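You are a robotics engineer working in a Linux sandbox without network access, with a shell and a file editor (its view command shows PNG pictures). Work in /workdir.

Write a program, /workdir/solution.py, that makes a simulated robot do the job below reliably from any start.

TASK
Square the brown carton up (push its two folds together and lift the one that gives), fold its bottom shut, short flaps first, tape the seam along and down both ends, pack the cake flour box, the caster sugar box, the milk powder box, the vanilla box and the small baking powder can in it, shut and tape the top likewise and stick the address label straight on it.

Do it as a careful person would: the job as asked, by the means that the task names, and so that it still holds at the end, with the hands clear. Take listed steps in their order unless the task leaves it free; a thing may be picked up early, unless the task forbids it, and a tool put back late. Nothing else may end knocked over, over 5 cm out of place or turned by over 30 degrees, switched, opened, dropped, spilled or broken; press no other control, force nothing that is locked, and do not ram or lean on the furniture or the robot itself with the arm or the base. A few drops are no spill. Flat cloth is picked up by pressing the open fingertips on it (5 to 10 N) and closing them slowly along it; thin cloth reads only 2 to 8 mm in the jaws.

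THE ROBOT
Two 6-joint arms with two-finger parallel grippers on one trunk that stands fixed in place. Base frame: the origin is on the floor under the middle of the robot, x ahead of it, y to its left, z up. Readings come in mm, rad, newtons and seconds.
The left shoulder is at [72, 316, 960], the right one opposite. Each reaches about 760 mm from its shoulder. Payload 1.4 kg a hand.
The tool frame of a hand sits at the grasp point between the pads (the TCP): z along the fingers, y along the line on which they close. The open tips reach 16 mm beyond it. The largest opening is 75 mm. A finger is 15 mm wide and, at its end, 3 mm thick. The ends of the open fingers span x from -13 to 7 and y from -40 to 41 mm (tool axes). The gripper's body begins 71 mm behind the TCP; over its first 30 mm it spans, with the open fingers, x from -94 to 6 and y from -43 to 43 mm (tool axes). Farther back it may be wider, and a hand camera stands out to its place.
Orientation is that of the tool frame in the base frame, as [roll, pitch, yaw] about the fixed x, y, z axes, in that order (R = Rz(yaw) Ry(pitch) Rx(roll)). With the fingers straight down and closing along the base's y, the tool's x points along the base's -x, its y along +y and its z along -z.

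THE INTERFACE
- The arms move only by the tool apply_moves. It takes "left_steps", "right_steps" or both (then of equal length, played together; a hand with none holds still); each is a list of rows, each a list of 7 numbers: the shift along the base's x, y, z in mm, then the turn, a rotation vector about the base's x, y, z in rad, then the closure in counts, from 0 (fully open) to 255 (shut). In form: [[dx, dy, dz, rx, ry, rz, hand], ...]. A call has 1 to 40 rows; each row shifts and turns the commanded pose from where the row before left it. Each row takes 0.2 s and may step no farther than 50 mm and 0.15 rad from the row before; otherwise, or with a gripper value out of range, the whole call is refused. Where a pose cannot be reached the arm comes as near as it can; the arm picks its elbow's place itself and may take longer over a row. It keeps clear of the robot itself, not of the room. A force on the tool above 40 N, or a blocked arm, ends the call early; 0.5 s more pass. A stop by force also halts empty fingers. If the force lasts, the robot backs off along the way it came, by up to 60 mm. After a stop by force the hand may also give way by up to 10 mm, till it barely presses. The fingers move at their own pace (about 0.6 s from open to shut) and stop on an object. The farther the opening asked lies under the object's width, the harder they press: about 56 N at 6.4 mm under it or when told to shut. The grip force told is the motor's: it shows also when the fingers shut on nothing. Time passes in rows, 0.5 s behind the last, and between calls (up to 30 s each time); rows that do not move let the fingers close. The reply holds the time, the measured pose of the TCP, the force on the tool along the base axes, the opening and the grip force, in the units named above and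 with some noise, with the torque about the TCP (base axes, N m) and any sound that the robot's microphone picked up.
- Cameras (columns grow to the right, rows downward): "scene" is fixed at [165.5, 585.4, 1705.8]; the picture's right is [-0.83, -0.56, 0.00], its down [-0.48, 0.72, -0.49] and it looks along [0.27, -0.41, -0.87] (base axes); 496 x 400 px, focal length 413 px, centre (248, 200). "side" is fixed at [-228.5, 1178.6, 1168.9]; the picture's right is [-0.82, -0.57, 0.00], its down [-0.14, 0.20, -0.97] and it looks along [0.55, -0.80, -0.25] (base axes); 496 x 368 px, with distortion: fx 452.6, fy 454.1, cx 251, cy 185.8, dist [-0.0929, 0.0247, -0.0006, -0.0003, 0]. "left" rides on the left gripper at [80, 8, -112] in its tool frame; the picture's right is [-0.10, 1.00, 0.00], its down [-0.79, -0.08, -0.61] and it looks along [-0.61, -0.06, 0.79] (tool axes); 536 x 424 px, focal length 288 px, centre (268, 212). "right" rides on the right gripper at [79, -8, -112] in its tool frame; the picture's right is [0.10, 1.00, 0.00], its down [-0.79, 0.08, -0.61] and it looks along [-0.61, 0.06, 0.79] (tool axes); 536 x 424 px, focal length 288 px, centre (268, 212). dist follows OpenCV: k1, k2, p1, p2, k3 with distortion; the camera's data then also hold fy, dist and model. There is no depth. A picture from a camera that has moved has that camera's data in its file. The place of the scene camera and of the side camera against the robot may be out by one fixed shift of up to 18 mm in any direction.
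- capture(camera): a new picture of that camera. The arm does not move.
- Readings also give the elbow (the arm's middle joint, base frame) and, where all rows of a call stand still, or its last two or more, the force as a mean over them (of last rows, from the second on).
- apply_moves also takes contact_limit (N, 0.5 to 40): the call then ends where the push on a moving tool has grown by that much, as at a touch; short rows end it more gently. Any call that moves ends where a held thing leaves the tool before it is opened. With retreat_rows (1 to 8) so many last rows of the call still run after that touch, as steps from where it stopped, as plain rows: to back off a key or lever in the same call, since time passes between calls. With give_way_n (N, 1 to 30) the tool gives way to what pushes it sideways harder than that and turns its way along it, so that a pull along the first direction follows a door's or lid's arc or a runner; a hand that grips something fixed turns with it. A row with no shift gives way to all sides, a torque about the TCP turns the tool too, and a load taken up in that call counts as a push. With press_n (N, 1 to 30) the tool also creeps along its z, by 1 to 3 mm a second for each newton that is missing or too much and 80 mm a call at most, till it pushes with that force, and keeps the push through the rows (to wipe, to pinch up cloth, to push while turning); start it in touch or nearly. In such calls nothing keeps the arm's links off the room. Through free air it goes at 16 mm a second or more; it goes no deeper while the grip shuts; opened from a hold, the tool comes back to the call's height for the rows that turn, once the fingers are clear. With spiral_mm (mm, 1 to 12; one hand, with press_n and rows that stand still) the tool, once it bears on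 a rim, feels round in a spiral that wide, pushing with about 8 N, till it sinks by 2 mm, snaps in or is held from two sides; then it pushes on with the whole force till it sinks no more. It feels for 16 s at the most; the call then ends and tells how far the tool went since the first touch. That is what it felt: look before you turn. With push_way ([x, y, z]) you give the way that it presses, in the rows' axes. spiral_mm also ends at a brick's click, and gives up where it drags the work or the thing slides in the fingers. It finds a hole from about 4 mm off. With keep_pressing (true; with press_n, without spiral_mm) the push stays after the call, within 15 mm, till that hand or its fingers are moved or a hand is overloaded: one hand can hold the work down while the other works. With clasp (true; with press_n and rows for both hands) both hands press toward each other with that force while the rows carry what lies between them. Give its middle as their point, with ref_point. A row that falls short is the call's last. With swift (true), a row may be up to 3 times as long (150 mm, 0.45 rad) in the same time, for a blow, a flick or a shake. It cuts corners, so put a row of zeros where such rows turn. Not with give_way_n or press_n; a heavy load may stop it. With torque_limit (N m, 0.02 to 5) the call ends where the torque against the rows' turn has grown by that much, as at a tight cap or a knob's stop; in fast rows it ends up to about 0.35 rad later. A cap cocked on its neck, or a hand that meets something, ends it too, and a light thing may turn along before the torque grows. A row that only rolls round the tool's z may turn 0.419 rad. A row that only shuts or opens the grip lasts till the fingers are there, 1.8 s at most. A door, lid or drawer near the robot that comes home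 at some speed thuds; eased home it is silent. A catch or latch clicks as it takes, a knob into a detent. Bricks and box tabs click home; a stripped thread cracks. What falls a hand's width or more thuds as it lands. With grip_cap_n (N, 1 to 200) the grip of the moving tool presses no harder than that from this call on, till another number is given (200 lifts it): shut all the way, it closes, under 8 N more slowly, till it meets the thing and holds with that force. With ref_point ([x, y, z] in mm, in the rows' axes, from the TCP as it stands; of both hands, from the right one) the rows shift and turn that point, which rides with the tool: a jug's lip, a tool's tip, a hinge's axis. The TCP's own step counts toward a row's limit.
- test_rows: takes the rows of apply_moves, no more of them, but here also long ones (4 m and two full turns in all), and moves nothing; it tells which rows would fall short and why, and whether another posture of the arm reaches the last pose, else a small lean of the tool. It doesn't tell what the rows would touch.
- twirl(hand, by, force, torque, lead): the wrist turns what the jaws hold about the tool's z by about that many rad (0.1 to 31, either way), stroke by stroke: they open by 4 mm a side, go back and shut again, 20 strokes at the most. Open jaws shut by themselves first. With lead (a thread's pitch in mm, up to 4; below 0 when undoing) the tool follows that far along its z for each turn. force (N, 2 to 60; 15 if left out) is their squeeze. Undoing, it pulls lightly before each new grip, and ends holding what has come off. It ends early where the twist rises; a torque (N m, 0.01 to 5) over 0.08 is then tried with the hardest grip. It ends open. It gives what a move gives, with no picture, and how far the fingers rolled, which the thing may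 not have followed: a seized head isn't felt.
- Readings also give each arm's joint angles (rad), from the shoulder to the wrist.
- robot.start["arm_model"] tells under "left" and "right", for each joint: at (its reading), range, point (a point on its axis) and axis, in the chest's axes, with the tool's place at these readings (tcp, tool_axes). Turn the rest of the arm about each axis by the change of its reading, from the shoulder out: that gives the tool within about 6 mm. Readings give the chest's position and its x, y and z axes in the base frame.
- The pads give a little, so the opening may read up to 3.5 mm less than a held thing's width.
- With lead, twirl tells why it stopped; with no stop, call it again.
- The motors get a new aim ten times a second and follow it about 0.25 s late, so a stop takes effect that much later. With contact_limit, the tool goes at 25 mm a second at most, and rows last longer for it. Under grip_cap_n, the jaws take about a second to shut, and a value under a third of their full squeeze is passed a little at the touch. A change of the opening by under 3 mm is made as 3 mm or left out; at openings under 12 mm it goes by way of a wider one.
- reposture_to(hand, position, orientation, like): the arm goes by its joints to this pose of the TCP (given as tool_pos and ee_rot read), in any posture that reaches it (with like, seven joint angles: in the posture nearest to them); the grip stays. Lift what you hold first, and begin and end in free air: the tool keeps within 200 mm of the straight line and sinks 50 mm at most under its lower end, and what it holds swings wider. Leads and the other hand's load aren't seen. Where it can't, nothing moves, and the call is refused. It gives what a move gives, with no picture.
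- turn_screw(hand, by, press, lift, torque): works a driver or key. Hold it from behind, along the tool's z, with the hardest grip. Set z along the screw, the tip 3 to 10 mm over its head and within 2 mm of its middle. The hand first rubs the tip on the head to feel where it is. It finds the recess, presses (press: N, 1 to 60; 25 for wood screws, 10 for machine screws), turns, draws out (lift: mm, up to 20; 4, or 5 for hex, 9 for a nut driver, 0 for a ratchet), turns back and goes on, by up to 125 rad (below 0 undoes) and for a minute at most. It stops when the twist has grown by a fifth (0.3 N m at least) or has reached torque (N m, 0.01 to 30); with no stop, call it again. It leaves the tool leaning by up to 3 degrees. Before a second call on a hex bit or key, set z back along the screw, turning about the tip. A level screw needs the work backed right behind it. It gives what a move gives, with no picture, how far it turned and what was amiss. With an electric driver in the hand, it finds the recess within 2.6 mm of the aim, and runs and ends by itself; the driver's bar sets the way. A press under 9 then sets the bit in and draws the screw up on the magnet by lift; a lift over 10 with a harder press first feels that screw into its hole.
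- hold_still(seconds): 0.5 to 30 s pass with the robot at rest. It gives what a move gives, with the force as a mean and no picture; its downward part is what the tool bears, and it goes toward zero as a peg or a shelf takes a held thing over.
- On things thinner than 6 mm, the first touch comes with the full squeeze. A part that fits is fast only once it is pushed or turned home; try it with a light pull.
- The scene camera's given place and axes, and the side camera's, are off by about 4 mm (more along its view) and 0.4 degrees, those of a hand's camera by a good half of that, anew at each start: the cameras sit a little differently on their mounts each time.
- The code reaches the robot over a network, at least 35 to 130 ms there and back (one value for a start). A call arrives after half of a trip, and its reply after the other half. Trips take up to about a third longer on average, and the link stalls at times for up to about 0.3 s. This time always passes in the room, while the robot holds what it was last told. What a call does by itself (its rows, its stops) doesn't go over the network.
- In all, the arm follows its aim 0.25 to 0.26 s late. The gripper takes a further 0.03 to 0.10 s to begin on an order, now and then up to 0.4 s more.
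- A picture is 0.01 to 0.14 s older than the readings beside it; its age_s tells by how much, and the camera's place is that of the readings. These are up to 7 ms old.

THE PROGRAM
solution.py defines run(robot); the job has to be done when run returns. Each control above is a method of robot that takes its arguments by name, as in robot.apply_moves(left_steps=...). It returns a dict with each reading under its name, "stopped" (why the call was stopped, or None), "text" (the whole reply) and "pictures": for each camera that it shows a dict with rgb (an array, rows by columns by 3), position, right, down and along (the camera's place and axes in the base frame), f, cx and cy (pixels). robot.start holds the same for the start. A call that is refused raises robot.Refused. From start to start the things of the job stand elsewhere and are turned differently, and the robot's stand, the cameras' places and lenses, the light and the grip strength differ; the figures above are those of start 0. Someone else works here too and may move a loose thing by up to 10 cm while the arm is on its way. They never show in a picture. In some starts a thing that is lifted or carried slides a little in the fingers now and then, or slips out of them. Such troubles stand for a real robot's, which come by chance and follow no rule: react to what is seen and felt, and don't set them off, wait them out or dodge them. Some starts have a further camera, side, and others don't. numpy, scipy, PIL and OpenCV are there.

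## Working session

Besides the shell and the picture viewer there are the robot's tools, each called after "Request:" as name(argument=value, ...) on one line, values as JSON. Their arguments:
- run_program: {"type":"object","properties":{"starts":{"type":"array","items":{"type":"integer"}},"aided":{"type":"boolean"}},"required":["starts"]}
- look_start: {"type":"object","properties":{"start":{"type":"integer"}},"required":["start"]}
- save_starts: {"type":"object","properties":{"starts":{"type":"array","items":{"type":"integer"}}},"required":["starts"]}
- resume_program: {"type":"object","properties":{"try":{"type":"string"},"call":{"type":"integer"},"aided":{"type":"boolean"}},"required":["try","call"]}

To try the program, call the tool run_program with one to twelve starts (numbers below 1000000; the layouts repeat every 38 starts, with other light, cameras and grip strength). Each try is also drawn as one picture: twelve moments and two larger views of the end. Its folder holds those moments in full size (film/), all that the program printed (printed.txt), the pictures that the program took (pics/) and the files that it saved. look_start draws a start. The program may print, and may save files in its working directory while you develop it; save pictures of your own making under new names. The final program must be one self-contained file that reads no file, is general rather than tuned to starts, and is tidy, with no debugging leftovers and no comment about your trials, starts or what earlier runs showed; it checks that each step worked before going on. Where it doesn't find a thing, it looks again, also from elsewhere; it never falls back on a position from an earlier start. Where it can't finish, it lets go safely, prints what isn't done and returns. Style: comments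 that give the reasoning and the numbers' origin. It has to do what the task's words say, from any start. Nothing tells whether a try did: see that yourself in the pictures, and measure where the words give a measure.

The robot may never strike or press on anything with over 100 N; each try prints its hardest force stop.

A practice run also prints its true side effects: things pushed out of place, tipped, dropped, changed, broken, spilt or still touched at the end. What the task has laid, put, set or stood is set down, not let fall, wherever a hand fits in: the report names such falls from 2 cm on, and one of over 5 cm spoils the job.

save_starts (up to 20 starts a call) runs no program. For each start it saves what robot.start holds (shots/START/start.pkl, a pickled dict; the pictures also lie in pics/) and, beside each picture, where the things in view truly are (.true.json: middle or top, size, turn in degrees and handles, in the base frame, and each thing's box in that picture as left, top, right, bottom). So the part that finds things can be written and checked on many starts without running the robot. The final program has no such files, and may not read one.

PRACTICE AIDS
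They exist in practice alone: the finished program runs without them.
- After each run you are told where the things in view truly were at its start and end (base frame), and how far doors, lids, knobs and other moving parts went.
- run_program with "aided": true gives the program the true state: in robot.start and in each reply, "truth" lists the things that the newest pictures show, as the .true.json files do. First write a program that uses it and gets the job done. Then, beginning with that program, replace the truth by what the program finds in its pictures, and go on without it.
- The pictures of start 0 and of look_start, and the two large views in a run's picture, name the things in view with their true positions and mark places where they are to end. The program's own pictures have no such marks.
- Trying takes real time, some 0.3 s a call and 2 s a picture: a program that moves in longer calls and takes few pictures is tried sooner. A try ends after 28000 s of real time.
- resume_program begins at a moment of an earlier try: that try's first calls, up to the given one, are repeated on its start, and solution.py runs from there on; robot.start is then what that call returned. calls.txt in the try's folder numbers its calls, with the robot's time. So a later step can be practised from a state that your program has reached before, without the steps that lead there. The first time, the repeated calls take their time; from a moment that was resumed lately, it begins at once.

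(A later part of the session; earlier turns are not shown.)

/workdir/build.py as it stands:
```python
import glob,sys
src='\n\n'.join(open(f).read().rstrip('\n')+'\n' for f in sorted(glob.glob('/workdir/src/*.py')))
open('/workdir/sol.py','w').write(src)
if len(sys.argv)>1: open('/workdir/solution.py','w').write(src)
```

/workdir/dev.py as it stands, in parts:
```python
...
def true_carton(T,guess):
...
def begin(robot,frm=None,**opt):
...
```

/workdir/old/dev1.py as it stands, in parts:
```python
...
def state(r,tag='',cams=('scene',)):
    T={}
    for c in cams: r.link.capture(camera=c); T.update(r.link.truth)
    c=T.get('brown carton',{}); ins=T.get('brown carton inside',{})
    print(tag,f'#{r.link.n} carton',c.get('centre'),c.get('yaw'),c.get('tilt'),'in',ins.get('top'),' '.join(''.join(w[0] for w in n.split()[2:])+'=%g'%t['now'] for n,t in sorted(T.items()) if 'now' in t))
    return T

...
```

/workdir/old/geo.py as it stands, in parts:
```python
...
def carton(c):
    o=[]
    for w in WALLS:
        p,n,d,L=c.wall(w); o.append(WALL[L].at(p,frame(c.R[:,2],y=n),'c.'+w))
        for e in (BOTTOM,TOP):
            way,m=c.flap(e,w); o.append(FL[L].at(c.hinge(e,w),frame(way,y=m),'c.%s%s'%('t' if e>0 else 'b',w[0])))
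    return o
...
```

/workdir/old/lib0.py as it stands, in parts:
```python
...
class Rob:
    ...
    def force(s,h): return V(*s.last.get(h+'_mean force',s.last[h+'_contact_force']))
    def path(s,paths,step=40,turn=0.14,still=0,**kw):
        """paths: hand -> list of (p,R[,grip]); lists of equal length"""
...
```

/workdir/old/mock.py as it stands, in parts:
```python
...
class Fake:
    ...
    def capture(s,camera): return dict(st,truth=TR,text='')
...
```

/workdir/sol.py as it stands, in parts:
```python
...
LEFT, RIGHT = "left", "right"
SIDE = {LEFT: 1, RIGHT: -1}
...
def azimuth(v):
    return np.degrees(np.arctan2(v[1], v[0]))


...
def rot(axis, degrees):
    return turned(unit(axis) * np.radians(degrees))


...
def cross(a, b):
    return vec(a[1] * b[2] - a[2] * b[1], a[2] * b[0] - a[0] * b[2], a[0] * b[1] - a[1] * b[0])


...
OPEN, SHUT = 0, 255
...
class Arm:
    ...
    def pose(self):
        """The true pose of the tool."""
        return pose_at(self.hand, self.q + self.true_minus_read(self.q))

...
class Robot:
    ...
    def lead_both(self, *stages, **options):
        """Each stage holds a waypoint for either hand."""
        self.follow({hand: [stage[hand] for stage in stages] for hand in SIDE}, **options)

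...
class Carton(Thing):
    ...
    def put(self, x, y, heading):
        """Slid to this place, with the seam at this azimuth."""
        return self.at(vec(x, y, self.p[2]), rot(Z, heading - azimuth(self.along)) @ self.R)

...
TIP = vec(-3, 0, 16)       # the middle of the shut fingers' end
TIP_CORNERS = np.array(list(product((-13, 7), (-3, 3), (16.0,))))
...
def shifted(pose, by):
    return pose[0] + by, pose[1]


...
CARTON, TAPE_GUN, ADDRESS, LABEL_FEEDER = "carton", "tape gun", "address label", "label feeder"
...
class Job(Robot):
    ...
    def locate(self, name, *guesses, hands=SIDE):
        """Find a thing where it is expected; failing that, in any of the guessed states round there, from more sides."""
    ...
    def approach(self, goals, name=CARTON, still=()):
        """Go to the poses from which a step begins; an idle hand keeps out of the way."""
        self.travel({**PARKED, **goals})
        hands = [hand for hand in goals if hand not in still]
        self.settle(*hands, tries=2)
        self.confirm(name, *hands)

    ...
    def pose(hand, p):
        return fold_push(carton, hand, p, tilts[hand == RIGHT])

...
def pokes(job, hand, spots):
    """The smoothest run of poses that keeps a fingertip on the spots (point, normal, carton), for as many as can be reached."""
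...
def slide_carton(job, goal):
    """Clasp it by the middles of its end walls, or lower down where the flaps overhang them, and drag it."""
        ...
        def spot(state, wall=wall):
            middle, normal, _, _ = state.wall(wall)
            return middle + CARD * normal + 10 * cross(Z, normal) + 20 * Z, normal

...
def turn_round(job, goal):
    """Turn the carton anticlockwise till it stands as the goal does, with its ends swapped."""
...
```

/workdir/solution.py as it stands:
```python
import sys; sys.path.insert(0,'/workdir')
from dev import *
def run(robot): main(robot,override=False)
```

```bash
cd /workdir && cat dev.py trk.py stub.sh lg.sh
```

```text
# development harness: runs sol.STEPS with logging against the truth, checkpoints, saved views
import sys,pickle,os,glob,time,traceback
import numpy as np
np.set_printoptions(precision=1,suppress=True,linewidth=170)
import sol
from scipy.optimize import least_squares
cv2=sol.cv2; cv2.setNumThreads(1)
from sol import *
KNOWN=('clock','left_','right_','chest','left joints allow','right joints allow','stops so far')
OPT=dict(override=False,verbose=False,scene=False)
class Link:
    def __init__(s,robot,n=0): s.r=robot; s.start=robot.start; s.Refused=robot.Refused; s.n=n; s.truth={}; s.last={}; s.clock=robot.start.get('clock',0)
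    def __getattr__(s,name):
        f=getattr(s.r,name)
        def call(**kw):
            try: r=f(**kw)
            except Exception as e: print('   ! refused',s.n,where(),str(e)[:200]); raise
            s.n+=1; s.clock=r.get('clock',s.clock)
            if name=='capture': s.last={t['name']:t for t in r.get('truth') or []}; s.truth.update(s.last)
            else:
                s.truth={}
                x=[l for l in r['text'].split('\n') if not l.startswith(KNOWN)]
                if x: print('   !',s.n,where(),' | '.join(x)[:200],file=MOVES if all(l.startswith('heard: rip') or l=='heard: snap' for l in x) else sys.stdout)
            return r
        return call
SKIP={'call','send','play','follow','lead','lead_both','shift','grip','travel','settle','pictures','locate','approach','look','confirm','where','_follow','_locate','_look','_confirm','<lambda>','<listcomp>','<dictcomp>','_require','require','_choose','choose','go','_send'}
def where():
    f=sys._getframe(1)
    while f.f_back and f.f_code.co_name in SKIP: f=f.f_back
    return '%s:%d'%(f.f_code.co_name,f.f_lineno-f.f_code.co_firstlineno)
FR=[np.zeros(3),np.eye(3)]
def to_arm(p): return FR[1]@vec(*p)+FR[0]
TNAME={CAN:'small baking powder can',TAPE_GUN:'red tape gun',**{n:n for n in (FLOUR,SUGAR,MILK,VANILLA,ADDRESS)}}
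def fit_frame(job,T):
    P=[(vec(*T[t]['centre']),job.things[n].p,n) for n,t in TNAME.items() if t in T and n in job.things]
    if 'brown carton' in T: w=job.carton.wall(NEAR); P.append((vec(*T['brown carton']['centre']),w[0]+1.75*w[1],CARTON))
    r=lambda x:np.ravel([(rot(Z,x[2]+1e-9)@a-b)[:2]+x[:2] for a,b,_ in P])
    x=least_squares(r,np.zeros(3),loss='soft_l1').x; FR[:]=vec(*x[:2],0),rot(Z,x[2]+1e-9)
    print('frame',x,' '.join('%s(%.0f,%.0f)'%(p[2].split()[-2 if 'box' in p[2] else -1],*e) for p,e in zip(P,r(x).reshape(-1,2))))
def variants(c): return [c,c.ends_swapped(),c.faces_swapped(),c.faces_swapped().ends_swapped()]
WN={'front':NEAR,'back':FAR,'left':LEFT,'right':RIGHT}
def true_carton(T,guess):
    obs=[((UP if n.split()[3]=='bottom' else DOWN,WN[n.split()[2]]),to_arm(t['pivot']),FR[1]@vec(*t['axis']),t['now']) for n,t in T.items() if n.endswith('flap')]
    if len(obs)<2: return None
    w=[T['brown carton '+n]['now'] if n!='back wall' else 180-T['brown carton '+n]['now'] for n in ('left wall','right wall','back wall') if 'brown carton '+n in T]
    best=None
    for k,g in enumerate(variants(guess)):
        c=g.but(skew=w[0] if w else g.skew,flaps={**g.flaps,**{o[0]:o[3] for o in obs}})
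        def res(x):
            d=c.changed(x); o=[]
            for (e,wl),p,a,_ in obs:
                cr,way,n=d.flap(wl,0,e); o+=[cr+1.75*n-p,60*(cross(n,way)-a)]
            return np.r_[np.ravel(o),x[3:]*.005]
        s=least_squares(res,np.zeros(6)); cost=np.linalg.norm(s.x[3:])/57+np.abs(s.fun).max()/20
        if best is None or cost<best[0]:
            t=variants(c.changed(s.x))[k]; mark=variants(g.but(flaps={**dict.fromkeys(FLAPS,0),**{o[0]:1 for o in obs}}))[k]
            t.seen=[key for key in FLAPS if mark.flaps[key]]; t.has_skew=bool(w); t.res=np.abs(s.fun).max(); best=cost,t
    return best[1]
def true_thing(name,T,guess):
    if name==CARTON: return true_carton(T,guess)
    t=T.get(TNAME.get(name))
    if t:
        per=90 if name in(TAPE_GUN,ADDRESS) else 180; d=(t['yaw']+azimuth(FR[1][:,0])-azimuth(guess.R[:,0])+per/2)%per-per/2
        o=guess.at(to_arm(t['centre']),rot(Z,d+1e-9)@guess.R); o.tilt=t.get('tilt'); return o
def brief(c):
    if not isinstance(c,Carton): return '(%.0f,%.0f,%.0f) az%.0f'%(*c.p,azimuth(c.R[:,0]))
    return '(%.0f,%.0f,%.0f) az%.0f sk%.0f '%(*c.p,azimuth(c.along),c.skew)+','.join('%.0f'%c.flaps[UP,w] for w in WALLS)
def differ(c,t):
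    e=(c.p-t.p); r=np.degrees(rotvec(c.R@t.R.T))
    if not isinstance(c,Carton): return 'd(%.0f,%.0f,%.0f) yaw%.1f tilt%s'%(*e,r[2],t.tilt),np.abs(e[:2]).max()>9 or abs(r[2])>6
    f=[c.flaps[UP,w]-t.flaps[UP,w] if (UP,w) in t.seen else None for w in WALLS]
    low=[t.flaps[k] for k in t.seen if k[0]==DOWN and abs(t.flaps[k]-c.flaps[k])>5]
    return ('d(%.0f,%.0f,%.0f) r(%.0f,%.0f,%.1f) '%(*e,*r)+('sk%.0f '%(c.skew-t.skew) if t.has_skew else '')+','.join('?' if v is None else '%.0f'%v for v in f)+(' low%s'%low if low else ''),
            np.abs(e).max()>9 or abs(r[2])>4 or abs(c.skew-t.skew)>6 or max(abs(v or 0) for v in f)>9)
def bare(v):
    v=copy(v); v.__dict__={k:x for k,x in v.__dict__.items() if k not in('gradients','edge_maps')}; v.colour_maps={}; return v
VIEWS=[]
look0=Robot.look
def _look(s,hand):
    v=look0(s,hand); v.truth=s.link.last; v.n=s.link.n; v.tool=s.arm[hand].pose(); v.width=s.arm[hand].width; v.hold=s.hold; VIEWS.append(v)
    if sys._getframe(1).f_code.co_name in('measure_hold','pack','lay_label','take_label','test'): pickle.dump(dict(views=[bare(v)],things=dict(s.things),frame=list(FR),where=where(),packed=list(s.packed)),open('shot_%04d.pkl'%s.link.n,'wb'))
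    return v
Robot.look=_look
def record(kind,job,**k):
    things={n:t for n,t in job.things.items()}
    pickle.dump(dict(views=[bare(v) for v in VIEWS],things=things,frame=list(FR),where=where(),**k),open('%s_%04d.pkl'%(kind,job.link.n),'wb'))
merit0=sol.merit; MER=[]
def _merit(*a): m=merit0(*a); MER.append(m); return m
sol.merit=_merit
locate0=Job.locate
def _locate(s,name,*g,**k):
    VIEWS.clear(); MER.clear(); guess=g[0] if g else s.things[name]; t0=time.process_time()
    try: c=locate0(s,name,*g,**k); err=None
    except Trouble as e: c,err=guess,e
    t1=time.process_time()-t0
    if OPT['scene']: s.link.capture(camera='scene')
    t=true_thing(name,s.link.truth,c); d,bad=differ(c,t) if t else ('',False)
    print('#%d %s %s %s m%.2f/%dv %.0fs %s%s'%(s.link.n,where(),name.split()[-2 if 'box' in name else -1],brief(c),max(MER or [0]),len(VIEWS),t1,d,' BAD' if bad or err else ''))
    record('loc',s,name=name,guesses=g or (guess,),result=c,true=t)
    if OPT['override'] and t and (bad or err):
        s.note(name,t); return t
    if err: raise err
    return c
Job.locate=_locate
confirm0=Job.confirm
def _confirm(s,name,*hands):
    VIEWS.clear(); MER.clear(); c=s.things[name]; err=None
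    try: confirm0(s,name,*hands)
    except Trouble as e: err=e
    t=true_thing(name,s.link.truth,c); d,bad=differ(c,t) if t else ('',False)
    if err or bad or OPT['verbose']: print('   c',s.link.n,where(),np.round(np.array(MER)*100),d,err or '')
    record('con',s,name=name,true=t,merit=list(MER))
    if err and not(OPT['override'] and not bad): raise err
Job.confirm=_confirm
follow0=Robot.follow
def _follow(s,paths,*a,**k):
    try: follow0(s,paths,*a,**k)
    finally:
        o=''
        for h in paths:
            m=s.arm[h]; p,R=m.pose(); o+=' %s%s e%s r%s F%s w%.1f'%(h[0],np.int32(np.round(m.point(m.touch))),np.int32(np.round(m.point(m.touch)-m.aim[0]-m.aim[1]@m.touch)),np.int32(np.round(np.degrees(rotvec(R@m.aim[1].T)))),np.int32(np.round(m.force)),m.width)
        print(s.link.n,where(),o,file=MOVES)
Robot.follow=_follow
send0=Robot.send; LAG=[]
def _send(s,commands,**k):
    try: send0(s,commands,**k)
    finally:
        for h in commands:
            a=s.arm[h]; LAG.append(dict(n=s.link.n,where=where(),hand=h,rows=np.float32([joints_for(h,*c[:2])[0] for c in commands[h]]),q=a.q,way=a.way.copy(),bias=a.bias.copy(),load=a.load,push=a.push,touch=a.touch,force=a.force,aim=a.reading_for(a.aim),stopped=s.reading.get('stopped')))
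Robot.send=_send
tape0=sol.tape_on
def _tape(views,points,across,normal):
    r=tape0(views,points,across,normal); print('   tape',''.join('#' if x else '.' for x in r),end='\n' if normal[2]<.5 or sys._getframe(1).f_code.co_name=='find_rolled' else '')
    pickle.dump(dict(views=[bare(v) for v in views],args=(points,across,normal)),open('tape_%04d_%d.pkl'%(views[-1].n,normal[2]>.5),'wb')); return r
sol.tape_on=_tape
hold0=sol.measure_hold
def _hold(job):
    MER.clear(); hold0(job); p,R=job.hold; g=hold_of(GUN,gun_grasp(GUN)); d=p+R@ROLLER-g[0]-g[1]@ROLLER
    print('   hold',job.link.n,'m%.2f'%max(MER),d,file=MOVES if np.abs(d).max()<8 and max(MER)>.3 else sys.stdout)
sol.measure_hold=_hold
inside0=sol.lies_inside
def _inside(job,name):
    VIEWS.clear(); MER.clear(); r=inside0(job,name); t=job.link.last.get(TNAME[name]); c=job.carton
    print('   inside',job.link.n,name.split()[-2],r,'m%.2f/%dv'%(max(MER),len(VIEWS)),t and ((to_arm(t['centre'])-slot(c,name).p)@np.column_stack([c.along,c.away,Z]),t.get('tilt')))
    record('ins',job,name=name,packed=list(job.packed)); return r
sol.lies_inside=_inside
choose0=Job.choose
def _choose(s,work,thing=None):
    e,c=s.best_choice(work,thing or s.carton)
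    if e<3: print('   low',where(),c,round(e))
    return choose0(s,work,thing)
Job.choose=_choose
def save_ck(job,k):
    job.grip({h:a.grip for h,a in job.arm.items()},wait=1)
    d={a:b for a,b in job.__dict__.items() if a not in('link','reading')}
    pickle.dump((job.link.n,d,list(FR)),open('ck_%d.pkl'%k,'wb')); print('== ck%d call %d t%.0f'%(k,job.link.n,job.link.clock))
def begin(robot,frm=None,**opt):
    global MOVES
    OPT.update(opt); sys.stdout=open('log.txt','w',buffering=1); MOVES=open('moves.txt','w',buffering=1)
    if frm is None: return Job(Link(robot)),0
    run_,k=frm; n,d,fr=pickle.load(open(glob.glob(f'/workdir/runs/{run_}*')[0]+f'/ck_{k}.pkl','rb')); FR[:]=fr
    L=Link(robot,n); L.start=pickle.load(open('/workdir/shots/0/start.pkl','rb')); job=Job(L); job.__dict__.update(d); job.reading=robot.start
    for h,a in job.arm.items():
        old=a.read_pose[0]; a.read(robot.start); assert np.linalg.norm(old-a.read_pose[0])<8,'RESUME MISMATCH'
    return job,k
def main(robot,frm=None,upto=99,steps=None,**opt):
    job,k0=begin(robot,frm,**opt)
    for k,(name,step) in enumerate(STEPS):
        if k<k0 or k>=upto or (steps and k not in steps): continue
        t=time.process_time(); VIEWS.clear(); MER.clear()
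        try: step(job)
        except Exception as e:
            print('FAILED',name,repr(e),[f'{f.name}:{f.lineno}' for f in traceback.extract_tb(sys.exc_info()[2])][1:]); job.link.capture(camera='scene'); break
        finally:
            pickle.dump(LAG,open('lag.pkl','wb'))
            if k==0:
                T={t['name']:t for t in robot.start.get('truth',[])}
                for v in VIEWS: T.update(v.truth)
                if T and CARTON in job.things: fit_frame(job,T)
                record('survey',job); print('edge',job.table_edge,'views',len(VIEWS),'carton',CARTON in job.things and brief(job.carton))
        print('-- %s cpu %.0fs'%(name,time.process_time()-t),end=' '); save_ck(job,k+1)
    return job
# track the carton's true pose from the scene camera's truth
from dev import *
import dev
def track(job,guess,tag=''):
    job.link.capture(camera='scene'); T=job.link.last
    obs=[((UP if n.split()[3]=='bottom' else DOWN,WN[n.split()[2]]),to_arm(t['pivot']),FR[1]@vec(*t['axis']),t['now']) for n,t in T.items() if n.endswith('flap')]
    if len(obs)<2: print(tag,'few'); return guess
    best=None
    for g in variants(guess.but(skew=90.)):
        c=g.but(flaps={**g.flaps,**{o[0]:o[3] for o in obs}})
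        def res(x):
            d=c.changed(x); o=[]
            for (e,wl),p,a,_ in obs:
                cr,way,n=d.flap(wl,0,e); o+=[cr+1.75*n-p,60*(cross(n,way)-a)]
            return np.r_[np.ravel(o),x[3:]*.005]
        s=least_squares(res,np.zeros(6))
        if best is None or s.cost<best[0]: best=s.cost,c.changed(s.x)
    t=best[1]   # UP = the bottom (taped) end
    al=t.R[:,0]*np.sign(t.R[1,0]); aw=cross(unit(al*[1,1,0]),Z); up=t.R[:,2]
    th=np.degrees(np.arctan2(up@aw,up[2]))%360; n=cross(al,up)
    tips=[np.int32(np.round((job.arm[h].point(TIP)-t.p)@np.column_stack([al,n,up]))) for h in SIDE]
    low=min(b.corners()[:,2].min() for b in t.boxes())-TABLE
    print(tag,job.link.n,'th%.0f'%((th+60)%360-60),'pitch%.0f'%np.degrees(al[2]),'p',np.int32(t.p),'low%.0f'%low,'tips',*tips,'h%.0f'%(job.arm[LEFT].point(TIP)[2]-TABLE),'fl',[int(t.flaps[DOWN,w]) for w in WALLS])
    return t
cd /workdir; python3 build.py
cat > solution.py <<E
import sys; sys.path.insert(0,'/workdir')
from dev import *
def run(robot): main(robot,$1)
E
python3 -c "import solution" && echo ok
for d in /workdir/runs/$1_start${2:-*}; do echo "=== $(basename $d)"; cat $d/log.txt | cut -c1-${W:-230}; done
```

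```bash
cd /workdir && W=150 bash lg.sh 081 121; grep -n "act:" runs/081_start121/moves.txt | head -40
```

```text
=== 081_start121
frame [-5.7 -0.7 -1.2] can(-1,0) gun(-2,-1) flour(1,1) sugar(0,1) powder(0,1) vanilla(-1,0) label(0,-1) carton(2,-0)
edge 110.83188598016632 views 20 carton (433,51,747) az85 sk2 0,0,0,0
-- finding the things cpu 35s == ck1 call 34 t83
#49 release_gun:4 gun (525,-276,779) az-62 m0.89/1v 0s d(2,-1,2) yaw0.6 tilt0
-- readying the tape gun cpu 1s == ck2 call 50 t110
#65 find_lying:1 carton (442,74,747) az72 sk2 0,0,0,0 m0.52/2v 1s d(0,1,1) r(-0,0,-0.3) sk0 0,0,0,0
#96 find_lying:1 carton (478,150,817) az72 sk93 0,0,0,0 m0.55/2v 1s d(2,1,-1) r(-0,-0,-0.3) sk0 -1,0,0,0
-- squaring the carton up cpu 17s == ck3 call 97 t210
#113 handle:19 carton (446,43,867) az118 sk89 -1,2,-0,-4 m0.60/2v 2s d(5,1,1) r(0,1,0.8) sk-0 -3,2,-0,0
-- standing it up cpu 10s == ck4 call 114 t251
#126 bend_short_flap:17 carton (444,43,866) az118 sk89 37,3,2,-5 m0.60/2v 2s d(3,2,-0) r(0,0,1.1) sk-1 -1,3,2,-2
#138 bend_short_flap:17 carton (447,44,865) az117 sk87 40,39,2,-7 m0.59/2v 2s d(3,2,-1) r(-0,0,-0.3) sk-0 1,-2,1,-3
#150 fold_short_flaps:13 carton (450,42,865) az118 sk88 89,86,1,-9 m0.61/2v 2s d(3,2,-2) r(-0,0,-0.1) sk0 1,0,1,-5
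#166 crease:31 carton (454,43,864) az118 sk88 90,86,43,-8 m0.57/2v 2s d(4,1,-2) r(0,1,0.1) sk0 1,-0,2,-4
#182 crease:31 carton (459,42,864) az120 sk88 89,86,42,28 m0.54/2v 2s d(3,-1,-2) r(0,1,0.7) sk0 1,-1,1,-0
#194 flatten:15 carton (464,43,864) az120 sk88 89,87,46,48 m0.56/2v 1s d(2,-1,-2) r(0,2,0.5) sk-0 0,-2,-1,0
-- folding the bottom shut cpu 15s == ck5 call 195 t434
#198 find_gun:6 gun (525,-277,779) az-62 m0.89/1v 0s d(3,-1,2) yaw0.6 tilt0
#240 release_gun:4 gun (521,-275,779) az-62 m0.89/1v 0s d(2,-1,2) yaw-0.2 tilt0
#244 check_strip:2 carton (465,45,864) az120 sk88 92,88,92,90 m0.54/2v 1s d(3,-0,-2) r(0,1,0.5) sk-0 2,-2,2,0
   tape #############   tape #####
#260 act:7 carton (458,45,864) az-120 sk88 90,90,90,90 m0.49/2v 1s d(1,-0,-2) r(-1,-0,-0.4) sk0 0,0,-0,-0
#271 act:7 carton (509,68,865) az-57 sk88 90,90,90,90 m0.54/2v 3s d(5,-0,-1) r(0,1,0.3) sk0 0,0,-0,-0
#274 find_gun:6 gun (521,-275,779) az-62 m0.90/1v 0s d(2,-1,2) yaw-0.2 tilt0
   hold 292 m0.24 [-2.5 -3.1  2.5]
   hold 308 m0.37 [-2.  -3.5 15.4]
#318 release_gun:4 gun (524,-276,779) az-62 m0.89/1v 0s d(3,-2,2) yaw0.2 tilt0
#322 check_strip:2 carton (509,72,865) az124 sk87 90,90,90,90 m0.57/2v 1s d(3,3,-2) r(0,1,0.4) sk-1 0,-0,-0,-0
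   tape #############   tape #####
-- taping the bottom cpu 16s == ck6 call 326 t693
#338 act:7 carton (459,63,865) az122 sk87 90,90,90,90 m0.56/2v 2s d(3,2,-1) r(0,1,0.1) sk-1 0,0,-0,-0
#354 find_rolled:2 carton (493,92,792) az120 sk92 -2,1,2,-2 m0.60/2v 7s d(5,-1,-0) r(0,1,0.4) sk-0 -2,1,1,-2
   tape .............
-- turning the carton over cpu 20s == ck7 call 359 t771
#373 spread_long_flaps:14 carton (497,95,790) az110 sk93 -1,-2,-10,-11 m0.54/2v 2s d(2,0,-2) r(0,1,-1.0) sk0 -1,-2,1,-4
#385 splay_short_flaps:15 carton (505,97,793) az116 sk92 -35,-33,-11,-7 m0.51/2v 2s d(0,1,0) r(-0,0,-0.6) sk-0 1,-1,0,-0
#409 pack:34 carton (504,97,793) az116 sk92 -36,-33,-10,-8 m0.52/2v 1s d(0,1,0) r(-0,0,-0.6) sk-0 0,-1,1,-0
   inside 412 flour True m0.73/1v (array([-6. , -0.4,  1.5]), 0)
#435 pack:34 carton (504,97,793) az117 sk92 -35,-34,-10,-9 m0.52/2v 2s d(-0,1,0) r(-0,0,-0.2) sk-0 1,-2,1,-1
   inside 438 sugar True m0.71/1v (array([-0.4,  5.9,  1.7]), 0)
#450 act:7 carton (491,116,793) az114 sk92 -39,-32,-10,-7 m0.54/2v 3s d(2,1,0) r(0,1,0.6) sk-1 -3,-0,0,-0
#462 act:7 carton (490,122,795) az118 sk90 -36,-33,-7,-8 m0.47/2v 3s d(-1,-2,3) r(0,0,1.9) sk-2 -1,-1,4,-1
#485 pack:34 carton (487,120,793) az117 sk90 -38,-32,-9,-9 m0.49/2v 2s d(-2,-1,1) r(1,1,1.2) sk-2 -2,0,2,-2
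   inside 488 powder True m0.60/1v (array([-5.5,  8.5,  1. ]), 0)
#512 pack:34 carton (490,122,792) az115 sk92 -37,-32,-10,-8 m0.53/2v 1s d(1,1,0) r(0,1,-0.3) sk-1 -2,-0,1,-0
   inside 515 vanilla True m0.45/1v (array([-2.3,  0.3,  1.5]), 0)
   c 519 pack:9 [48.] d(1,-0,-1) yaw-88.7 tilt0 
#539 pack:34 carton (490,122,792) az115 sk92 -36,-32,-10,-8 m0.54/2v 2s d(1,1,0) r(0,0,-0.4) sk-1 -1,-0,0,-0
   inside 545 powder True m0.45/2v (array([-9.6, -3.8, -0.4]), 4)
-- packing cpu 46s == ck8 call 546 t1140
   c 552 act:3 [25.] d(1,1,-0) r(0,0,-0.4) sk-1 -1,-0,?,? the carton is not where it was
While trying to bend a short flap: the carton is not where it was.
#561 attempt:9 carton (491,122,793) az115 sk92 -36,-32,-10,-7 m0.53/2v 2s d(2,0,1) r(0,0,-0.5) sk-1 -0,-0,1,-0
#571 act:7 carton (513,78,793) az111 sk92 -31,-34,-11,-6 m0.52/2v 7s d(4,0,1) r(0,1,0.5) sk-0 -3,-2,-1,1
#583 act:7 carton (524,45,792) az110 sk92 -30,-33,-10,-7 m0.52/2v 5s d(2,1,-0) r(0,1,0.4) sk-0 -2,-1,1,1
   low ready_for_short_flaps:4 (26,) -13
While trying to bend a short flap: the hands have no room for the next step.
#588 attempt:9 carton (524,43,790) az109 sk92 -31,-32,-11,-8 m0.54/2v 1s d(2,-0,-2) r(0,1,-0.1) sk-1 -3,-0,-0,-1
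#600 act:7 carton (525,45,791) az110 sk92 -31,-34,-11,-8 m0.54/2v 4s d(3,2,-1) r(1,1,1.1) sk-1 -3,-2,-0,-0
#612 act:7 carton (506,37,792) az108 sk92 -30,-34,-11,-6 m0.52/2v 2s d(1,2,-1) r(1,0,0.4) sk-0 -2,-2,0,1
#624 bend_short_flap:17 carton (504,46,791) az106 sk93 23,-28,-10,-9 m0.52/2v 2s d(3,2,-1) r(-0,0,-0.2) sk1 -0,-3,1,-2
#636 bend_short_flap:17 carton (504,42,791) az105 sk93 22,20,-9,-10 m0.54/2v 2s d(3,1,-2) r(0,0,-0.1) sk0 -1,0,1,-3
#648 fold_short_flaps:13 carton (508,43,789) az106 sk93 75,72,-7,-12 m0.54/2v 1s d(3,1,-3) r(0,-1,-0.6) sk1 2,-1,3,-5
#660 act:7 carton (483,62,790) az102 sk93 74,72,-7,-12 m0.56/2v 2s d(4,1,-3) r(0,-1,-0.3) sk0 1,-1,4,-5
#683 crease:31 carton (488,63,792) az102 sk93 86,91,39,-6 m0.54/2v 2s d(5,1,-0) r(1,-1,0.1) sk0 4,3,4,1
#699 crease:31 carton (485,65,789) az101 sk90 86,83,31,28 m0.55/2v 2s d(3,2,-3) r(0,0,-0.1) sk0 1,-1,3,-1
#711 act:7 carton (457,41,790) az112 sk90 85,84,31,28 m0.55/2v 2s d(3,1,-2) r(-1,1,-0.3) sk-0 1,0,3,-0
#726 crease:31 carton (459,41,790) az112 sk90 87,85,43,28 m0.51/2v 1s d(3,1,-2) r(-0,1,0.1) sk0 1,-1,1,-0
#738 flatten:15 carton (457,42,791) az112 sk90 87,86,39,47 m0.55/2v 1s d(1,1,-2) r(-0,1,-0.1) sk-0 1,-0,-7,1
-- folding the top shut cpu 89s == ck9 call 739 t1603
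#742 find_gun:6 gun (523,-275,779) az-62 m0.89/1v 0s d(3,-1,2) yaw0.2 tilt0
   hold 777 m0.36 [ 2.3 -3.2 13.2]
#786 release_gun:4 gun (521,-277,779) az-64 m0.90/1v 0s d(2,-1,2) yaw-0.4 tilt0
#790 check_strip:2 carton (459,44,789) az111 sk90 88,88,27,80 m0.52/2v 1s d(2,3,-3) r(-0,1,-0.1) sk-0 -2,-2,-64,-10 BAD
   tape #############   tape #####
#806 act:7 carton (463,50,790) az-130 sk90 90,90,90,90 m0.47/2v 1s d(1,1,-3) r(-1,-1,-0.2) sk-0 0,0,-0,-0
#822 act:7 carton (432,29,792) az-65 sk90 90,90,90,90 m0.49/4v 4s d(1,1,-1) r(1,-1,-0.2) sk-0 0,0,-0,-0
#825 find_gun:6 gun (522,-277,779) az-63 m0.90/1v 0s d(2,-1,2) yaw-0.3 tilt0
   hold 836 m0.37 [-2.5 -2.8 17.1]
   hold 844 m0.39 [-2.4 -0.6 18.8]
   hold 859 m0.37 [-2.5 -3.9 17.5]
#868 release_gun:4 gun (520,-275,778) az-63 m0.89/1v 0s d(1,-0,1) yaw-0.3 tilt0
#872 check_strip:2 carton (432,30,791) az115 sk90 90,90,90,90 m0.50/2v 1s d(1,1,-1) r(1,-1,-0.1) sk-0 0,0,-0,-0
   tape #############   tape #####
-- taping the top cpu 16s == ck10 call 876 t1874
   c 881 act:3 [29.] d(1,1,-1) r(1,-1,-0.1) sk-0 0,0,-0,-0 the carton is not where it was
While trying to lay the label on: the carton is not where it was.
#889 attempt:9 label (323,-365,823) az-3 m0.63/1v 0s d(-7,0,0) yaw-0.4 tilt0
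#899 act:7 carton (421,36,793) az88 sk90 90,90,90,90 m0.47/2v 1s d(0,2,0) r(1,-2,0.0) sk-0 0,0,-0,-0
#930 press_label:8 label (459,31,847) az89 m0.64/2v 0s d(-2,-0,2) yaw0.3 tilt0
-- sticking the label on cpu 8s == ck11 call 931 t1990
#946 release_gun:4 gun (425,-224,780) az-3 m0.86/1v 0s d(3,1,3) yaw0.1 tilt0
-- putting the tape gun back cpu 0s == ck12 call 947 t2016
128:248 act:3  l[555 103 878] e[ 0  0 -2] r[ 1 -1 -1] F[-7 -1 -1] w0.0 r[374 -10 889] e[-1 -3 -4] r[-1  0  0] F[3 1 0] w0.0
129:253 act:4  l[532  91 878] e[-2  0 -1] r[0 1 0] F[ 7  1 -1] w0.0 r[395   5 894] e[-1  0  1] r[0 0 0] F[-4 -3  0] w0.0
130:255 act:5  l[383  80 881] e[-3 -3  3] r[-1  0  0] F[-2  6 -1] w0.0 r[529   7 892] e[3 1 0] r[ 0 -1  0] F[-1 -6 -1] w0.0
131:256 act:6  l[362  96 878] e[-3 -1  1] r[0 1 0] F[ 2  0 -2] w0.0 r[548  -8 896] e[1 0 4] r[ 0 -1  0] F[-7 -1  0] w0.0
132:257 act:7  l[ 307   79 1088] e[ 0 -5  2] r[-1  0  0] F[ 1  0 -2] w0.0 r[ 358  -82 1088] e[-1 -1  2] r[0 0 0] F[4 1 4] w0.0
133:261 act:3  l[526 172 882] e[ 1  0 -1] r[0 0 1] F[1 1 1] w0.0 r[404 -84 878] e[ 0 -1 -2] r[0 0 0] F[ 0 -1  2] w0.0
134:265 act:4  l[511 151 882] e[ 0  0 -1] r[0 1 0] F[5 2 0] w0.0 r[418 -63 882] e[1 0 3] r[0 0 0] F[-3 -1  2] w0.0
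135:266 act:5  l[397 135 884] e[-2 -1  1] r[-1  1  0] F[ 0  7 -1] w0.0 r[527 -57 886] e[ 1 -1  2] r[ 0 -1  0] F[ 0 -7  1] w0.0
136:267 act:6  l[388 158 885] e[ 2 -1  2] r[0 0 0] F[ 3 -1 -2] w0.0 r[538 -80 885] e[ 0 -1  0] r[ 0 -1  0] F[-5  0  1] w0.0
137:268 act:7  l[ 309   79 1088] e[ 2 -5  2] r[-1  0  0] F[-2  3 -3] w0.0 r[ 361  -80 1089] e[2 1 3] r[ 1  0 -1] F[ 1 -1 -2] w0.0
175:327 act:3  l[427 180 866] e[ 1  1 -1] r[1 0 0] F[0 1 2] w0.0 r[589 -46 866] e[-2 -1 -2] r[-1 -1  1] F[1 0 2] w0.0
176:332 act:4  l[439 160 867] e[ 0  0 -1] r[0 0 0] F[-4  1  0] w0.0 r[581 -27 865] e[ 3 -2 -3] r[ 0  1 -1] F[ 6  0 -2] w0.0
177:333 act:5  l[404 160 864] e[-3 -1 -3] r[0 0 0] F[-1  6 -2] w0.0 r[519 -40 868] e[3 1 0] r[ 1  1 -1] F[ 8 -5 -2] w0.0
178:334 act:6  l[395 183 867] e[ 1 -1  0] r[0 0 0] F[ 3  0 -2] w0.0 r[532 -65 867] e[ 2 -1 -1] r[ 0  0 -1] F[-5  0  1] w0.0
179:335 act:7  l[ 307   96 1088] e[ 1 -3  1] r[-1  0  0] F[ 0  1 -2] w0.0 r[ 364  -61 1088] e[2 3 1] r[ 1  0 -1] F[ 0  0 -2] w0.0
220:439 act:3  l[450 224 791] e[-2  1 -4] r[1 0 0] F[-1  1  2] w0.0 r[563 -30 789] e[-4 -1 -1] r[0 0 1] F[-8 -1  1] w0.0
221:444 act:4  l[464 202 797] e[1 0 2] r[-1  1  1] F[-4  1  2] w0.0 r[558  -9 787] e[ 2 -2 -3] r[ 0  1 -1] F[ 6  1 -1] w0.0
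222:445 act:5  l[399 197 798] e[ 4 -4  3] r[-1 -1 -1] F[ 0  5 -2] w0.0 r[509  -1 790] e[ 2 -4 -5] r[0 1 0] F[ 9 -6 -2] w0.0
223:446 act:6  l[385 221 796] e[ 3 -2  0] r[-1  0  0] F[ 1  0 -2] w0.0 r[523 -21 796] e[ 3 -3  1] r[0 0 0] F[-8 -2  1] w0.0
224:447 act:7  l[ 293  125 1015] e[ 2 -4  1] r[-1  0  0] F[ 0  0 -3] w0.0 r[ 358  -32 1015] e[-1 -3  1] r[0 0 0] F[4 2 2] w0.0
225:451 act:3  l[444 244 792] e[-1  0 -3] r[1 2 1] F[0 0 2] w0.0 r[552 -12 792] e[-1 -1  0] r[0 0 1] F[-9  0  1] w0.0
226:456 act:4  l[455 223 796] e[0 0 1] r[0 0 0] F[-2  3  2] w0.0 r[543   9 790] e[-1 -2 -3] r[ 0  1 -1] F[ 8  1 -2] w0.0
227:457 act:5  l[377 189 794] e[-1 -2 -1] r[0 0 0] F[-2  8 -3] w0.0 r[505  -1 791] e[ 1 -1 -2] r[ 0  0 -1] F[ 9 -6 -2] w0.0
228:458 act:6  l[364 210 795] e[-1 -4  0] r[0 0 0] F[ 1  0 -3] w0.0 r[518 -24 793] e[ 1 -2  1] r[ 0  0 -1] F[-7 -1  1] w0.0
229:459 act:7  l[ 292  123 1015] e[ 1 -5  0] r[-1  0  0] F[ 0  0 -3] w0.0 r[ 358  -30 1016] e[-1  0  1] r[0 1 0] F[4 3 2] w0.0
261:548 act:3  l[433 249 789] e[ 3 -1 -1] r[0 0 0] F[-3  0  2] w0.0 r[554  -4 795] e[0 0 2] r[0 0 0] F[-8 -2  2] w0.0
266:562 act:3  l[438 249 794] e[ 0 -3 -2] r[0 1 0] F[-2  1  2] w0.0 r[556  -4 800] e[1 0 7] r[ 0 -1  1] F[-3  0  2] w0.0
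267:565 act:4  l[449 232 797] e[1 2 2] r[0 0 0] F[-2  1  3] w0.0 r[544  16 786] e[-1 -1 -7] r[0 1 0] F[ 8  2 -2] w0.0
268:566 act:5  l[430 172 794] e[-2 -1 -2] r[0 0 0] F[-2  9  2] w0.0 r[511 -45 790] e[-2 -1 -6] r[0 1 1] F[ 8 -5 -2] w0.0
269:567 act:6  l[424 196 796] e[ 1 -1  0] r[0 0 0] F[ 1 -1 -4] w0.0 r[523 -72 794] e[ 1 -3 -1] r[0 1 0] F[-8  1  2] w0.0
270:568 act:7  l[ 320   89 1015] e[ 3 -7  0] r[-1 -1  0] F[ 0  1 -2] w0.0 r[ 373  -62 1018] e[0 0 2] r[0 0 0] F[3 3 2] w0.0
271:572 act:3  l[467 209 789] e[-1 -3 -7] r[1 1 0] F[1 0 2] w0.0 r[566 -57 788] e[ 1 -4 -3] r[-1  0  0] F[0 0 0] w0.0
272:577 act:4  l[481 192 799] e[4 3 4] r[ 0 -1  1] F[-3  1  2] w0.0 r[557 -30 792] e[1 1 1] r[1 0 0] F[ 6  1 -2] w0.0
273:578 act:5  l[434 135 795] e[2 3 0] r[0 0 1] F[-1  9 -2] w0.0 r[515 -81 801] e[2 3 6] r[ 1 -1  1] F[-3 -5  1] w0.0
274:579 act:6  l[425 156 798] e[ 2 -1  3] r[ 0 -1  0] F[ 2  0 -3] w0.0 r[ 525 -109  801] e[ 3 -1  6] r[1 0 0] F[-7  1  2] w0.0
275:580 act:7  l[ 322   60 1017] e[ 3 -6  2] r[-1 -1  0] F[-3  3 -3] w0.0 r[ 367  -98 1015] e[ 1 -1  0] r[0 0 1] F[-4 -3 -3] w0.0
278:589 act:3  l[482 177 786] e[-2 -2 -7] r[1 1 0] F[ 0 -1  2] w0.0 r[577 -92 791] e[ 1 -3 -2] r[-1  1  0] F[1 0 2] w0.0
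279:594 act:4  l[496 159 795] e[4 3 2] r[ 0 -1  1] F[-3  2  2] w0.0 r[569 -67 792] e[ 0  0 -1] r[0 0 0] F[ 4  0 -2] w0.0
280:595 act:5  l[463 146 792] e[ 1  2 -1] r[0 0 0] F[-1  8 -3] w0.0 r[541 -76 795] e[1 2 2] r[ 0 -1  1] F[ 6 -5 -2] w0.0
281:596 act:6  l[456 168 795] e[ 3 -1  2] r[ 0 -1  0] F[ 2 -1 -3] w0.0 r[ 550 -102  796] e[1 0 3] r[ 0 -1  0] F[-4  0  2] w0.0
```

```bash
cd /workdir && cat > e1.py <<'E'
from dev import *
import dev,sol
def tr(job,guess):
    job.link.capture(camera='scene'); t=true_carton(job.link.last,guess); return t
CFG=dict(sq=7,depth=-4,speed=60,step=1)
def clasping(job, states, spot):
    spots = {RIGHT: [(*spot(state), state) for state in states]}
    spots[LEFT] = [(state.p + (p - state.p) * [-1, -1, 1], -normal, state) for p, normal, state in spots[RIGHT]]
    ways = {hand: sol.pokes(job, hand, spots[hand]) for hand in SIDE}
    count = min(map(len, ways.values()))
    def stage(k, gap, squeeze=0.0):
        return {hand: (*shifted(ways[hand][k], gap * spots[hand][k][1]), -squeeze * spots[hand][k][1]) for hand in SIDE}
    def show(k,tag):
        t=tr(job,states[k])
        if t is None: print(tag,'none'); return
        Q=rot(Z,azimuth(t.along)-azimuth(states[k].along)+1e-9); o=''
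        for h in SIDE:
            n=Q@spots[h][k][1]; B=np.column_stack([n,cross(Z,n),Z]); a=job.arm[h]; p,R=a.pose()
            c=(p+TIP_CORNERS@R.T-t.p)@B; c=c[c[:,0].argmin()]
            o+=' %s c%s z%s x%s F%s'%(h[0],np.int32(np.round(c)),np.int32(np.round(10*R[:,2]@B)),np.int32(np.round(10*R[:,0]@B)),np.int32(np.round(a.force@B)))
        print(tag,'d',np.int32(np.round(t.p-states[k].p)),'a%.0f'%azimuth(Q[:,0]),'tilt%.0f'%np.degrees(np.arccos(min(1,abs(t.R[2,2])))),o)
    def act():
        for arm in job.arm.values():
            arm.grip, arm.touch = SHUT, TIP
        job.approach({hand: pose[:2] for hand, pose in stage(0, 20).items()}); show(0,'app')
        job.lead_both(stage(0, CFG['depth']), speed=40, wait=1); show(0,'tch')
        for k in range(0,count):
            job.lead_both(stage(k, CFG['depth'], CFG['sq']), speed=CFG['speed'], wait=1); show(k,'k%-2d'%k)
        job.lead_both(stage(count - 1, 0), stage(count - 1, 22), speed=50); show(count-1,'rel')
        job.locate(CARTON, states[count - 1])
    return count, act
sol.clasping=clasping
def go(robot):
    job,k=begin(robot,('081_start121',6))
    slide_carton(job,job.carton.put(455,45,120))
    goal=job.carton
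    turn_round(job,goal)
E
python3 build.py; cat > solution.py <<E
import sys; sys.path.insert(0,'/workdir')
from e1 import *
def run(robot): go(robot)
E
python3 -c "import solution" && echo ok
```

```text
ok
```

Request:
resume_program(try="081_start121", call=326, aided=true)

```text
start 121: the program ran to its end; ended at 794 s after 82 calls; force stops 0; side effects: none; picture: runs/082_start121/film.png
truly, at the start (base frame, mm): brown carton middle [445.0, 136.0, 742.0], turned -93.0 degrees; cake flour box middle [555.0, 425.0, 764.0], turned -90.0 degrees; brown carton inside top [401.0, 139.0, 818.0], turned -93.0 degrees; caster sugar box middle [470.0, 425.0, 761.0], turned -90.0 degrees; milk powder box middle [393.0, 470.0, 759.0], turned -90.0 degrees; vanilla box middle [325.0, 465.0, 758.0], turned -90.0 degrees; small baking powder can middle [360.0, 367.0, 764.0], turned -90.0 degrees; address label middle [344.0, -357.0, 823.0], turned -91.0 degrees; brown carton back bottom flap middle [349.0, -9.0, 751.0], turned to 0.0 degrees (shut 90.0, open 0.0); brown carton right bottom flap middle [351.0, -44.0, 744.0], turned to -0.0 degrees (shut 90.0, open 0.0); brown carton front bottom flap middle [357.0, 141.0, 742.0], turned to 0.0 degrees (shut 90.0, open 0.0); white goods tray middle [445.0, 425.0, 746.0], turned -90.0 degrees; brown carton back wall middle [437.0, -13.0, 751.0], turned to 178.0 degrees (shut 90.0, open 0.0); brown carton left bottom flap middle [362.0, 176.0, 748.0], turned to 0.0 degrees (shut 90.0, open 0.0); brown carton left wall middle [447.0, 171.0, 748.0], turned to 2.0 degrees (shut 90.0, open 0.0); brown carton back top flap middle [526.0, -18.0, 751.0], turned to 0.0 degrees (shut 90.0, open 0.0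)
truly, at the end (base frame, mm): brown carton middle [453.0, 45.0, 866.0], turned -54.0 degrees; cake flour box middle [555.0, 425.0, 764.0], turned -90.0 degrees; brown carton inside top [515.0, 91.0, 911.0], turned -54.0 degrees; caster sugar box middle [470.0, 425.0, 761.0], turned -90.0 degrees; milk powder box middle [393.0, 470.0, 759.0], turned -90.0 degrees; vanilla box middle [325.0, 465.0, 758.0], turned -90.0 degrees; small baking powder can middle [360.0, 367.0, 764.0], turned -90.0 degrees; address label middle [344.0, -357.0, 823.0], turned -91.0 degrees; brown carton left bottom flap middle [472.0, 147.0, 913.0], turned to 89.9 degrees (shut 90.0, open 0.0); brown carton front bottom flap middle [484.0, 68.0, 917.0], turned to 90.2 degrees (shut 90.0, open 0.0); brown carton left wall middle [451.0, 179.0, 866.0], turned to 87.6 degrees (shut 90.0, open 0.0); brown carton right bottom flap middle [562.0, 30.0, 913.0], turned to 89.9 degrees (shut 90.0, open 0.0); brown carton back bottom flap middle [550.0, 109.0, 917.0], turned to 90.2 degrees (shut 90.0, open 0.0); brown carton right wall middle [583.0, -2.0, 866.0], turned to 87.6 degrees (shut 90.0, open 0.0); brown carton front top flap middle [454.0, 46.0, 778.0], turned to 0.8 degrees (shut 90.0, open 0.0); brown carton back wall middle [581.0, 131.0, 866.0], turned to 92.4 degrees (shut 90.0, open 0.0)
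truly, parts that move: brown carton back bottom flap turns from 90 (shut) to 0 (open) degrees: 0 at the start, -8.7 to 90.3 on the way, 90.2 at the end; brown carton right bottom flap turns from 90 (shut) to 0 (open) degrees: -0 at the start, -0 to 142.9 on the way, 89.9 at the end; brown carton front bottom flap turns from 90 (shut) to 0 (open) degrees: 0 at the start, 0 to 90.3 on the way, 90.2 at the end; brown carton back wall turns from 90 (shut) to 0 (open) degrees: 178 at the start, 45 to 178 on the way, 92.4 at the end; brown carton left bottom flap turns from 90 (shut) to 0 (open) degrees: 0 at the start, 0 to 146 on the way, 89.9 at the end; brown carton left wall turns from 90 (shut) to 0 (open) degrees: 2 at the start, 2 to 135 on the way, 87.6 at the end; brown carton back top flap turns from 90 (shut) to 0 (open) degrees: 0 at the start, -0.4 to 6.7 on the way, -0 at the end; brown carton left top flap turns from 90 (shut) to 0 (open) degrees: 0 at the start, 0 to 0 on the way, -0 at the end
```

```bash
cd /workdir; W=200 bash lg.sh 082
```

```text
=== 082_start121
app d [-3 -3  2] a-1 tilt0  l c[133  -4   3] z[-9  0 -5] x[ 1 10  0] F[1 0 3] r c[133   5   4] z[-4  8 -5] x[-9 -2  4] F[-2 -4  1]
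tch d [-3 -4  2] a-0 tilt0  l c[110  -6   2] z[-9  0 -5] x[ 1 10  0] F[1 3 2] r c[111   5   1] z[-4  8 -5] x[-9 -1  4] F[ 3  5 -2]
k0  d [-3 -4  2] a1 tilt0  l c[109 -10   3] z[-9  1 -5] x[ 1 10  0] F[10  2  1] r c[110   4   1] z[-4  8 -5] x[-9 -1  4] F[ 9  4 -2]
k1  d [-6 -5  2] a2 tilt0  l c[110 -12   1] z[-9  1 -5] x[ 1 10  0] F[ 7 -5 -1] r c[111   3   0] z[-4  8 -5] x[-9 -1  4] F[ 7  4 -3]
k2  d [13  5  2] a2 tilt0  l c[111 -11   1] z[-9  0 -5] x[ 0 10  0] F[ 7 -3 -2] r c[109 -15   1] z[-4  8 -5] x[-9 -2  4] F[ 7  3 -1]
rel d [12  5  2] a2 tilt0  l c[136 -13   2] z[-9  0 -5] x[ 0 10  0] F[-2 -3 -2] r c[135 -17   3] z[-4  8 -5] x[-9 -2  4] F[-3 -4  1]
#346 act:8 carton (471,52,865) az122 sk87 90,90,90,90 m0.56/2v 2s d(3,2,-1) r(0,1,0.2) sk-1 0,0,-0,-0
app d [-3 -2  1] a-0 tilt0  l c[101   5  22] z[-5 -7 -5] x[-7 -1  8] F[ 2 -1  0] r c[94  5 21] z[-6 -3 -7] x[ 1 -9  4] F[3 0 1]
tch d [-4 -3  1] a-0 tilt0  l c[78  5 21] z[-5 -7 -5] x[-7 -1  8] F[ 7 -3 -2] r c[71  6 19] z[-6 -3 -7] x[ 1 -9  4] F[4 1 0]
k0  d [-4 -3  1] a0 tilt0  l c[75  5 21] z[-5 -7 -5] x[-7 -1  8] F[10  1  0] r c[70 10 18] z[-6 -3 -7] x[ 1 -9  3] F[12  1  1]
k1  d [-3 -3  1] a0 tilt0  l c[76  6 21] z[-6 -6 -5] x[-7  1  8] F[10 -3 -2] r c[71  9 16] z[-6 -6 -5] x[ 0 -7  7] F[ 9 -2  1]
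k2  d [ 4 -7  1] a-1 tilt0  l c[76 13 24] z[-7 -5 -5] x[-6  2  8] F[10 -4 -1] r c[71 -4 29] z[-7 -5 -5] x[ 0 -7  8] F[10 -4  1]
k3  d [ 7 -5  1] a-2 tilt0  l c[76 15 24] z[-8 -3 -5] x[-6  3  8] F[ 9 -4 -2] r c[71 -2 29] z[-8 -3 -5] x[-2 -6  8] F[ 8 -5  1]
k4  d [ 6 -3  1] a1 tilt0  l c[75 12 24] z[-9 -1 -5] x[-5  5  8] F[ 8 -4 -1] r c[72 -3 26] z[-9 -1 -5] x[-3 -6  8] F[ 7 -4  1]
k5  d [8 0 1] a-0 tilt0  l c[76 13 25] z[-9  1 -5] x[-4  5  8] F[ 8 -4 -2] r c[73 -4 25] z[-9  1 -5] x[-4 -5  8] F[ 6 -4  2]
k6  d [12  3  1] a1 tilt0  l c[75 17 25] z[-8  3 -5] x[-2  6  8] F[ 8 -4 -1] r c[ 73 -10  26] z[-8  3 -5] x[-5 -3  8] F[ 5 -6  1]
k7  d [12  6  1] a1 tilt0  l c[75 20 25] z[-7  5 -5] x[-1  6  8] F[ 7 -5  0] r c[ 74 -11  27] z[-8  4 -5] x[-6 -2  8] F[ 5 -6  0]
k8  d [0 4 7] a4 tilt5  l c[73  7 16] z[-6  6 -5] x[1 6 8] F[ 5 -4 -1] r c[77 -3 13] z[-6  6 -5] x[-6  0  8] F[ 3 -5  1]
k9  d [6 7 1] a-2 tilt0  l c[76 19 25] z[-5  7 -5] x[-3  4  9] F[ 5 -3 -1] r c[76 -3 19] z[-5  7 -5] x[-6  1  8] F[ 2 -5  0]
rel d [6 8 1] a-1 tilt0  l c[100  19  22] z[-5  7 -5] x[-3  4  9] F[-4 -2 -1] r c[103  -2  22] z[-5  7 -5] x[-7  1  7] F[-6 -4  0]
#380 act:8 carton (476,59,866) az-126 sk88 90,90,90,90 m0.49/2v 1s d(-0,-1,-0) r(-0,0,0.2) sk-0 0,0,-0,-0
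app d [0 1 1] a-0 tilt0  l c[131  15  21] z[-3 -8 -5] x[-9  4  0] F[-4  3  0] r c[134  17  20] z[-9 -1 -5] x[-1 -9  4] F[ 3 -1  2]
tch d [-3 -2  1] a1 tilt0  l c[111  12  20] z[-3 -8 -5] x[-9  4  0] F[ 5 -3  0] r c[105  17  24] z[-9 -1 -5] x[-1 -9  4] F[ 4 -1  1]
k0  d [ 0 -3  1] a8 tilt0  l c[111   0  19] z[-4 -8 -5] x[-9  5  0] F[10 -4 -1] r c[105   2  25] z[-9  0 -5] x[-2 -9  4] F[11 -3  2]
k1  d [ 8 -8  1] a9 tilt0  l c[111   8  21] z[-6 -6 -5] x[-7  7  0] F[ 8 -4 -1] r c[106  -3  25] z[-9  2 -5] x[-4 -8  4] F[ 8 -4  1]
k2  d [20 -8  1] a9 tilt0  l c[111  22  20] z[-7 -5 -5] x[-6  8  0] F[ 7 -3 -2] r c[107 -14  26] z[-8  4 -5] x[-6 -7  4] F[ 6 -5  2]
k3  d [33 -2  1] a9 tilt0  l c[111  36  20] z[-8 -3 -5] x[-4  9  0] F[ 6 -4 -2] r c[108 -27  26] z[-7  5 -5] x[-7 -6  4] F[ 6 -5  2]
k4  d [44  8  1] a8 tilt0  l c[110  52  22] z[-8 -2 -5] x[-2 10  0] F[ 7 -4 -2] r c[109 -43  22] z[-6  6 -5] x[-8 -5  4] F[ 5 -4  0]
k5  d [44 18  1] a8 tilt0  l c[110  55  23] z[-9  0 -5] x[ 0 10  0] F[ 7 -3 -2] r c[110 -42  26] z[-5  7 -5] x[-9 -3  4] F[ 6 -4  1]
k6  d [42 25  1] a3 tilt0  l c[110  42  21] z[-9  1 -5] x[ 1 10  0] F[ 6 -4 -2] r c[110 -37  25] z[-4  8 -5] x[-9 -2  4] F[ 5 -4  0]
rel d [42 25  1] a3 tilt0  l c[135  36  21] z[-9  0 -5] x[ 0 10  0] F[-2 -2 -2] r c[137 -39  24] z[-4  8 -5] x[-9 -2  4] F[-2 -5  1]
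#408 act:8 carton (517,77,866) az-55 sk87 90,90,90,90 m0.55/2v 1s d(4,0,-1) r(-0,1,0.1) sk-1 0,0,-0,-0
```

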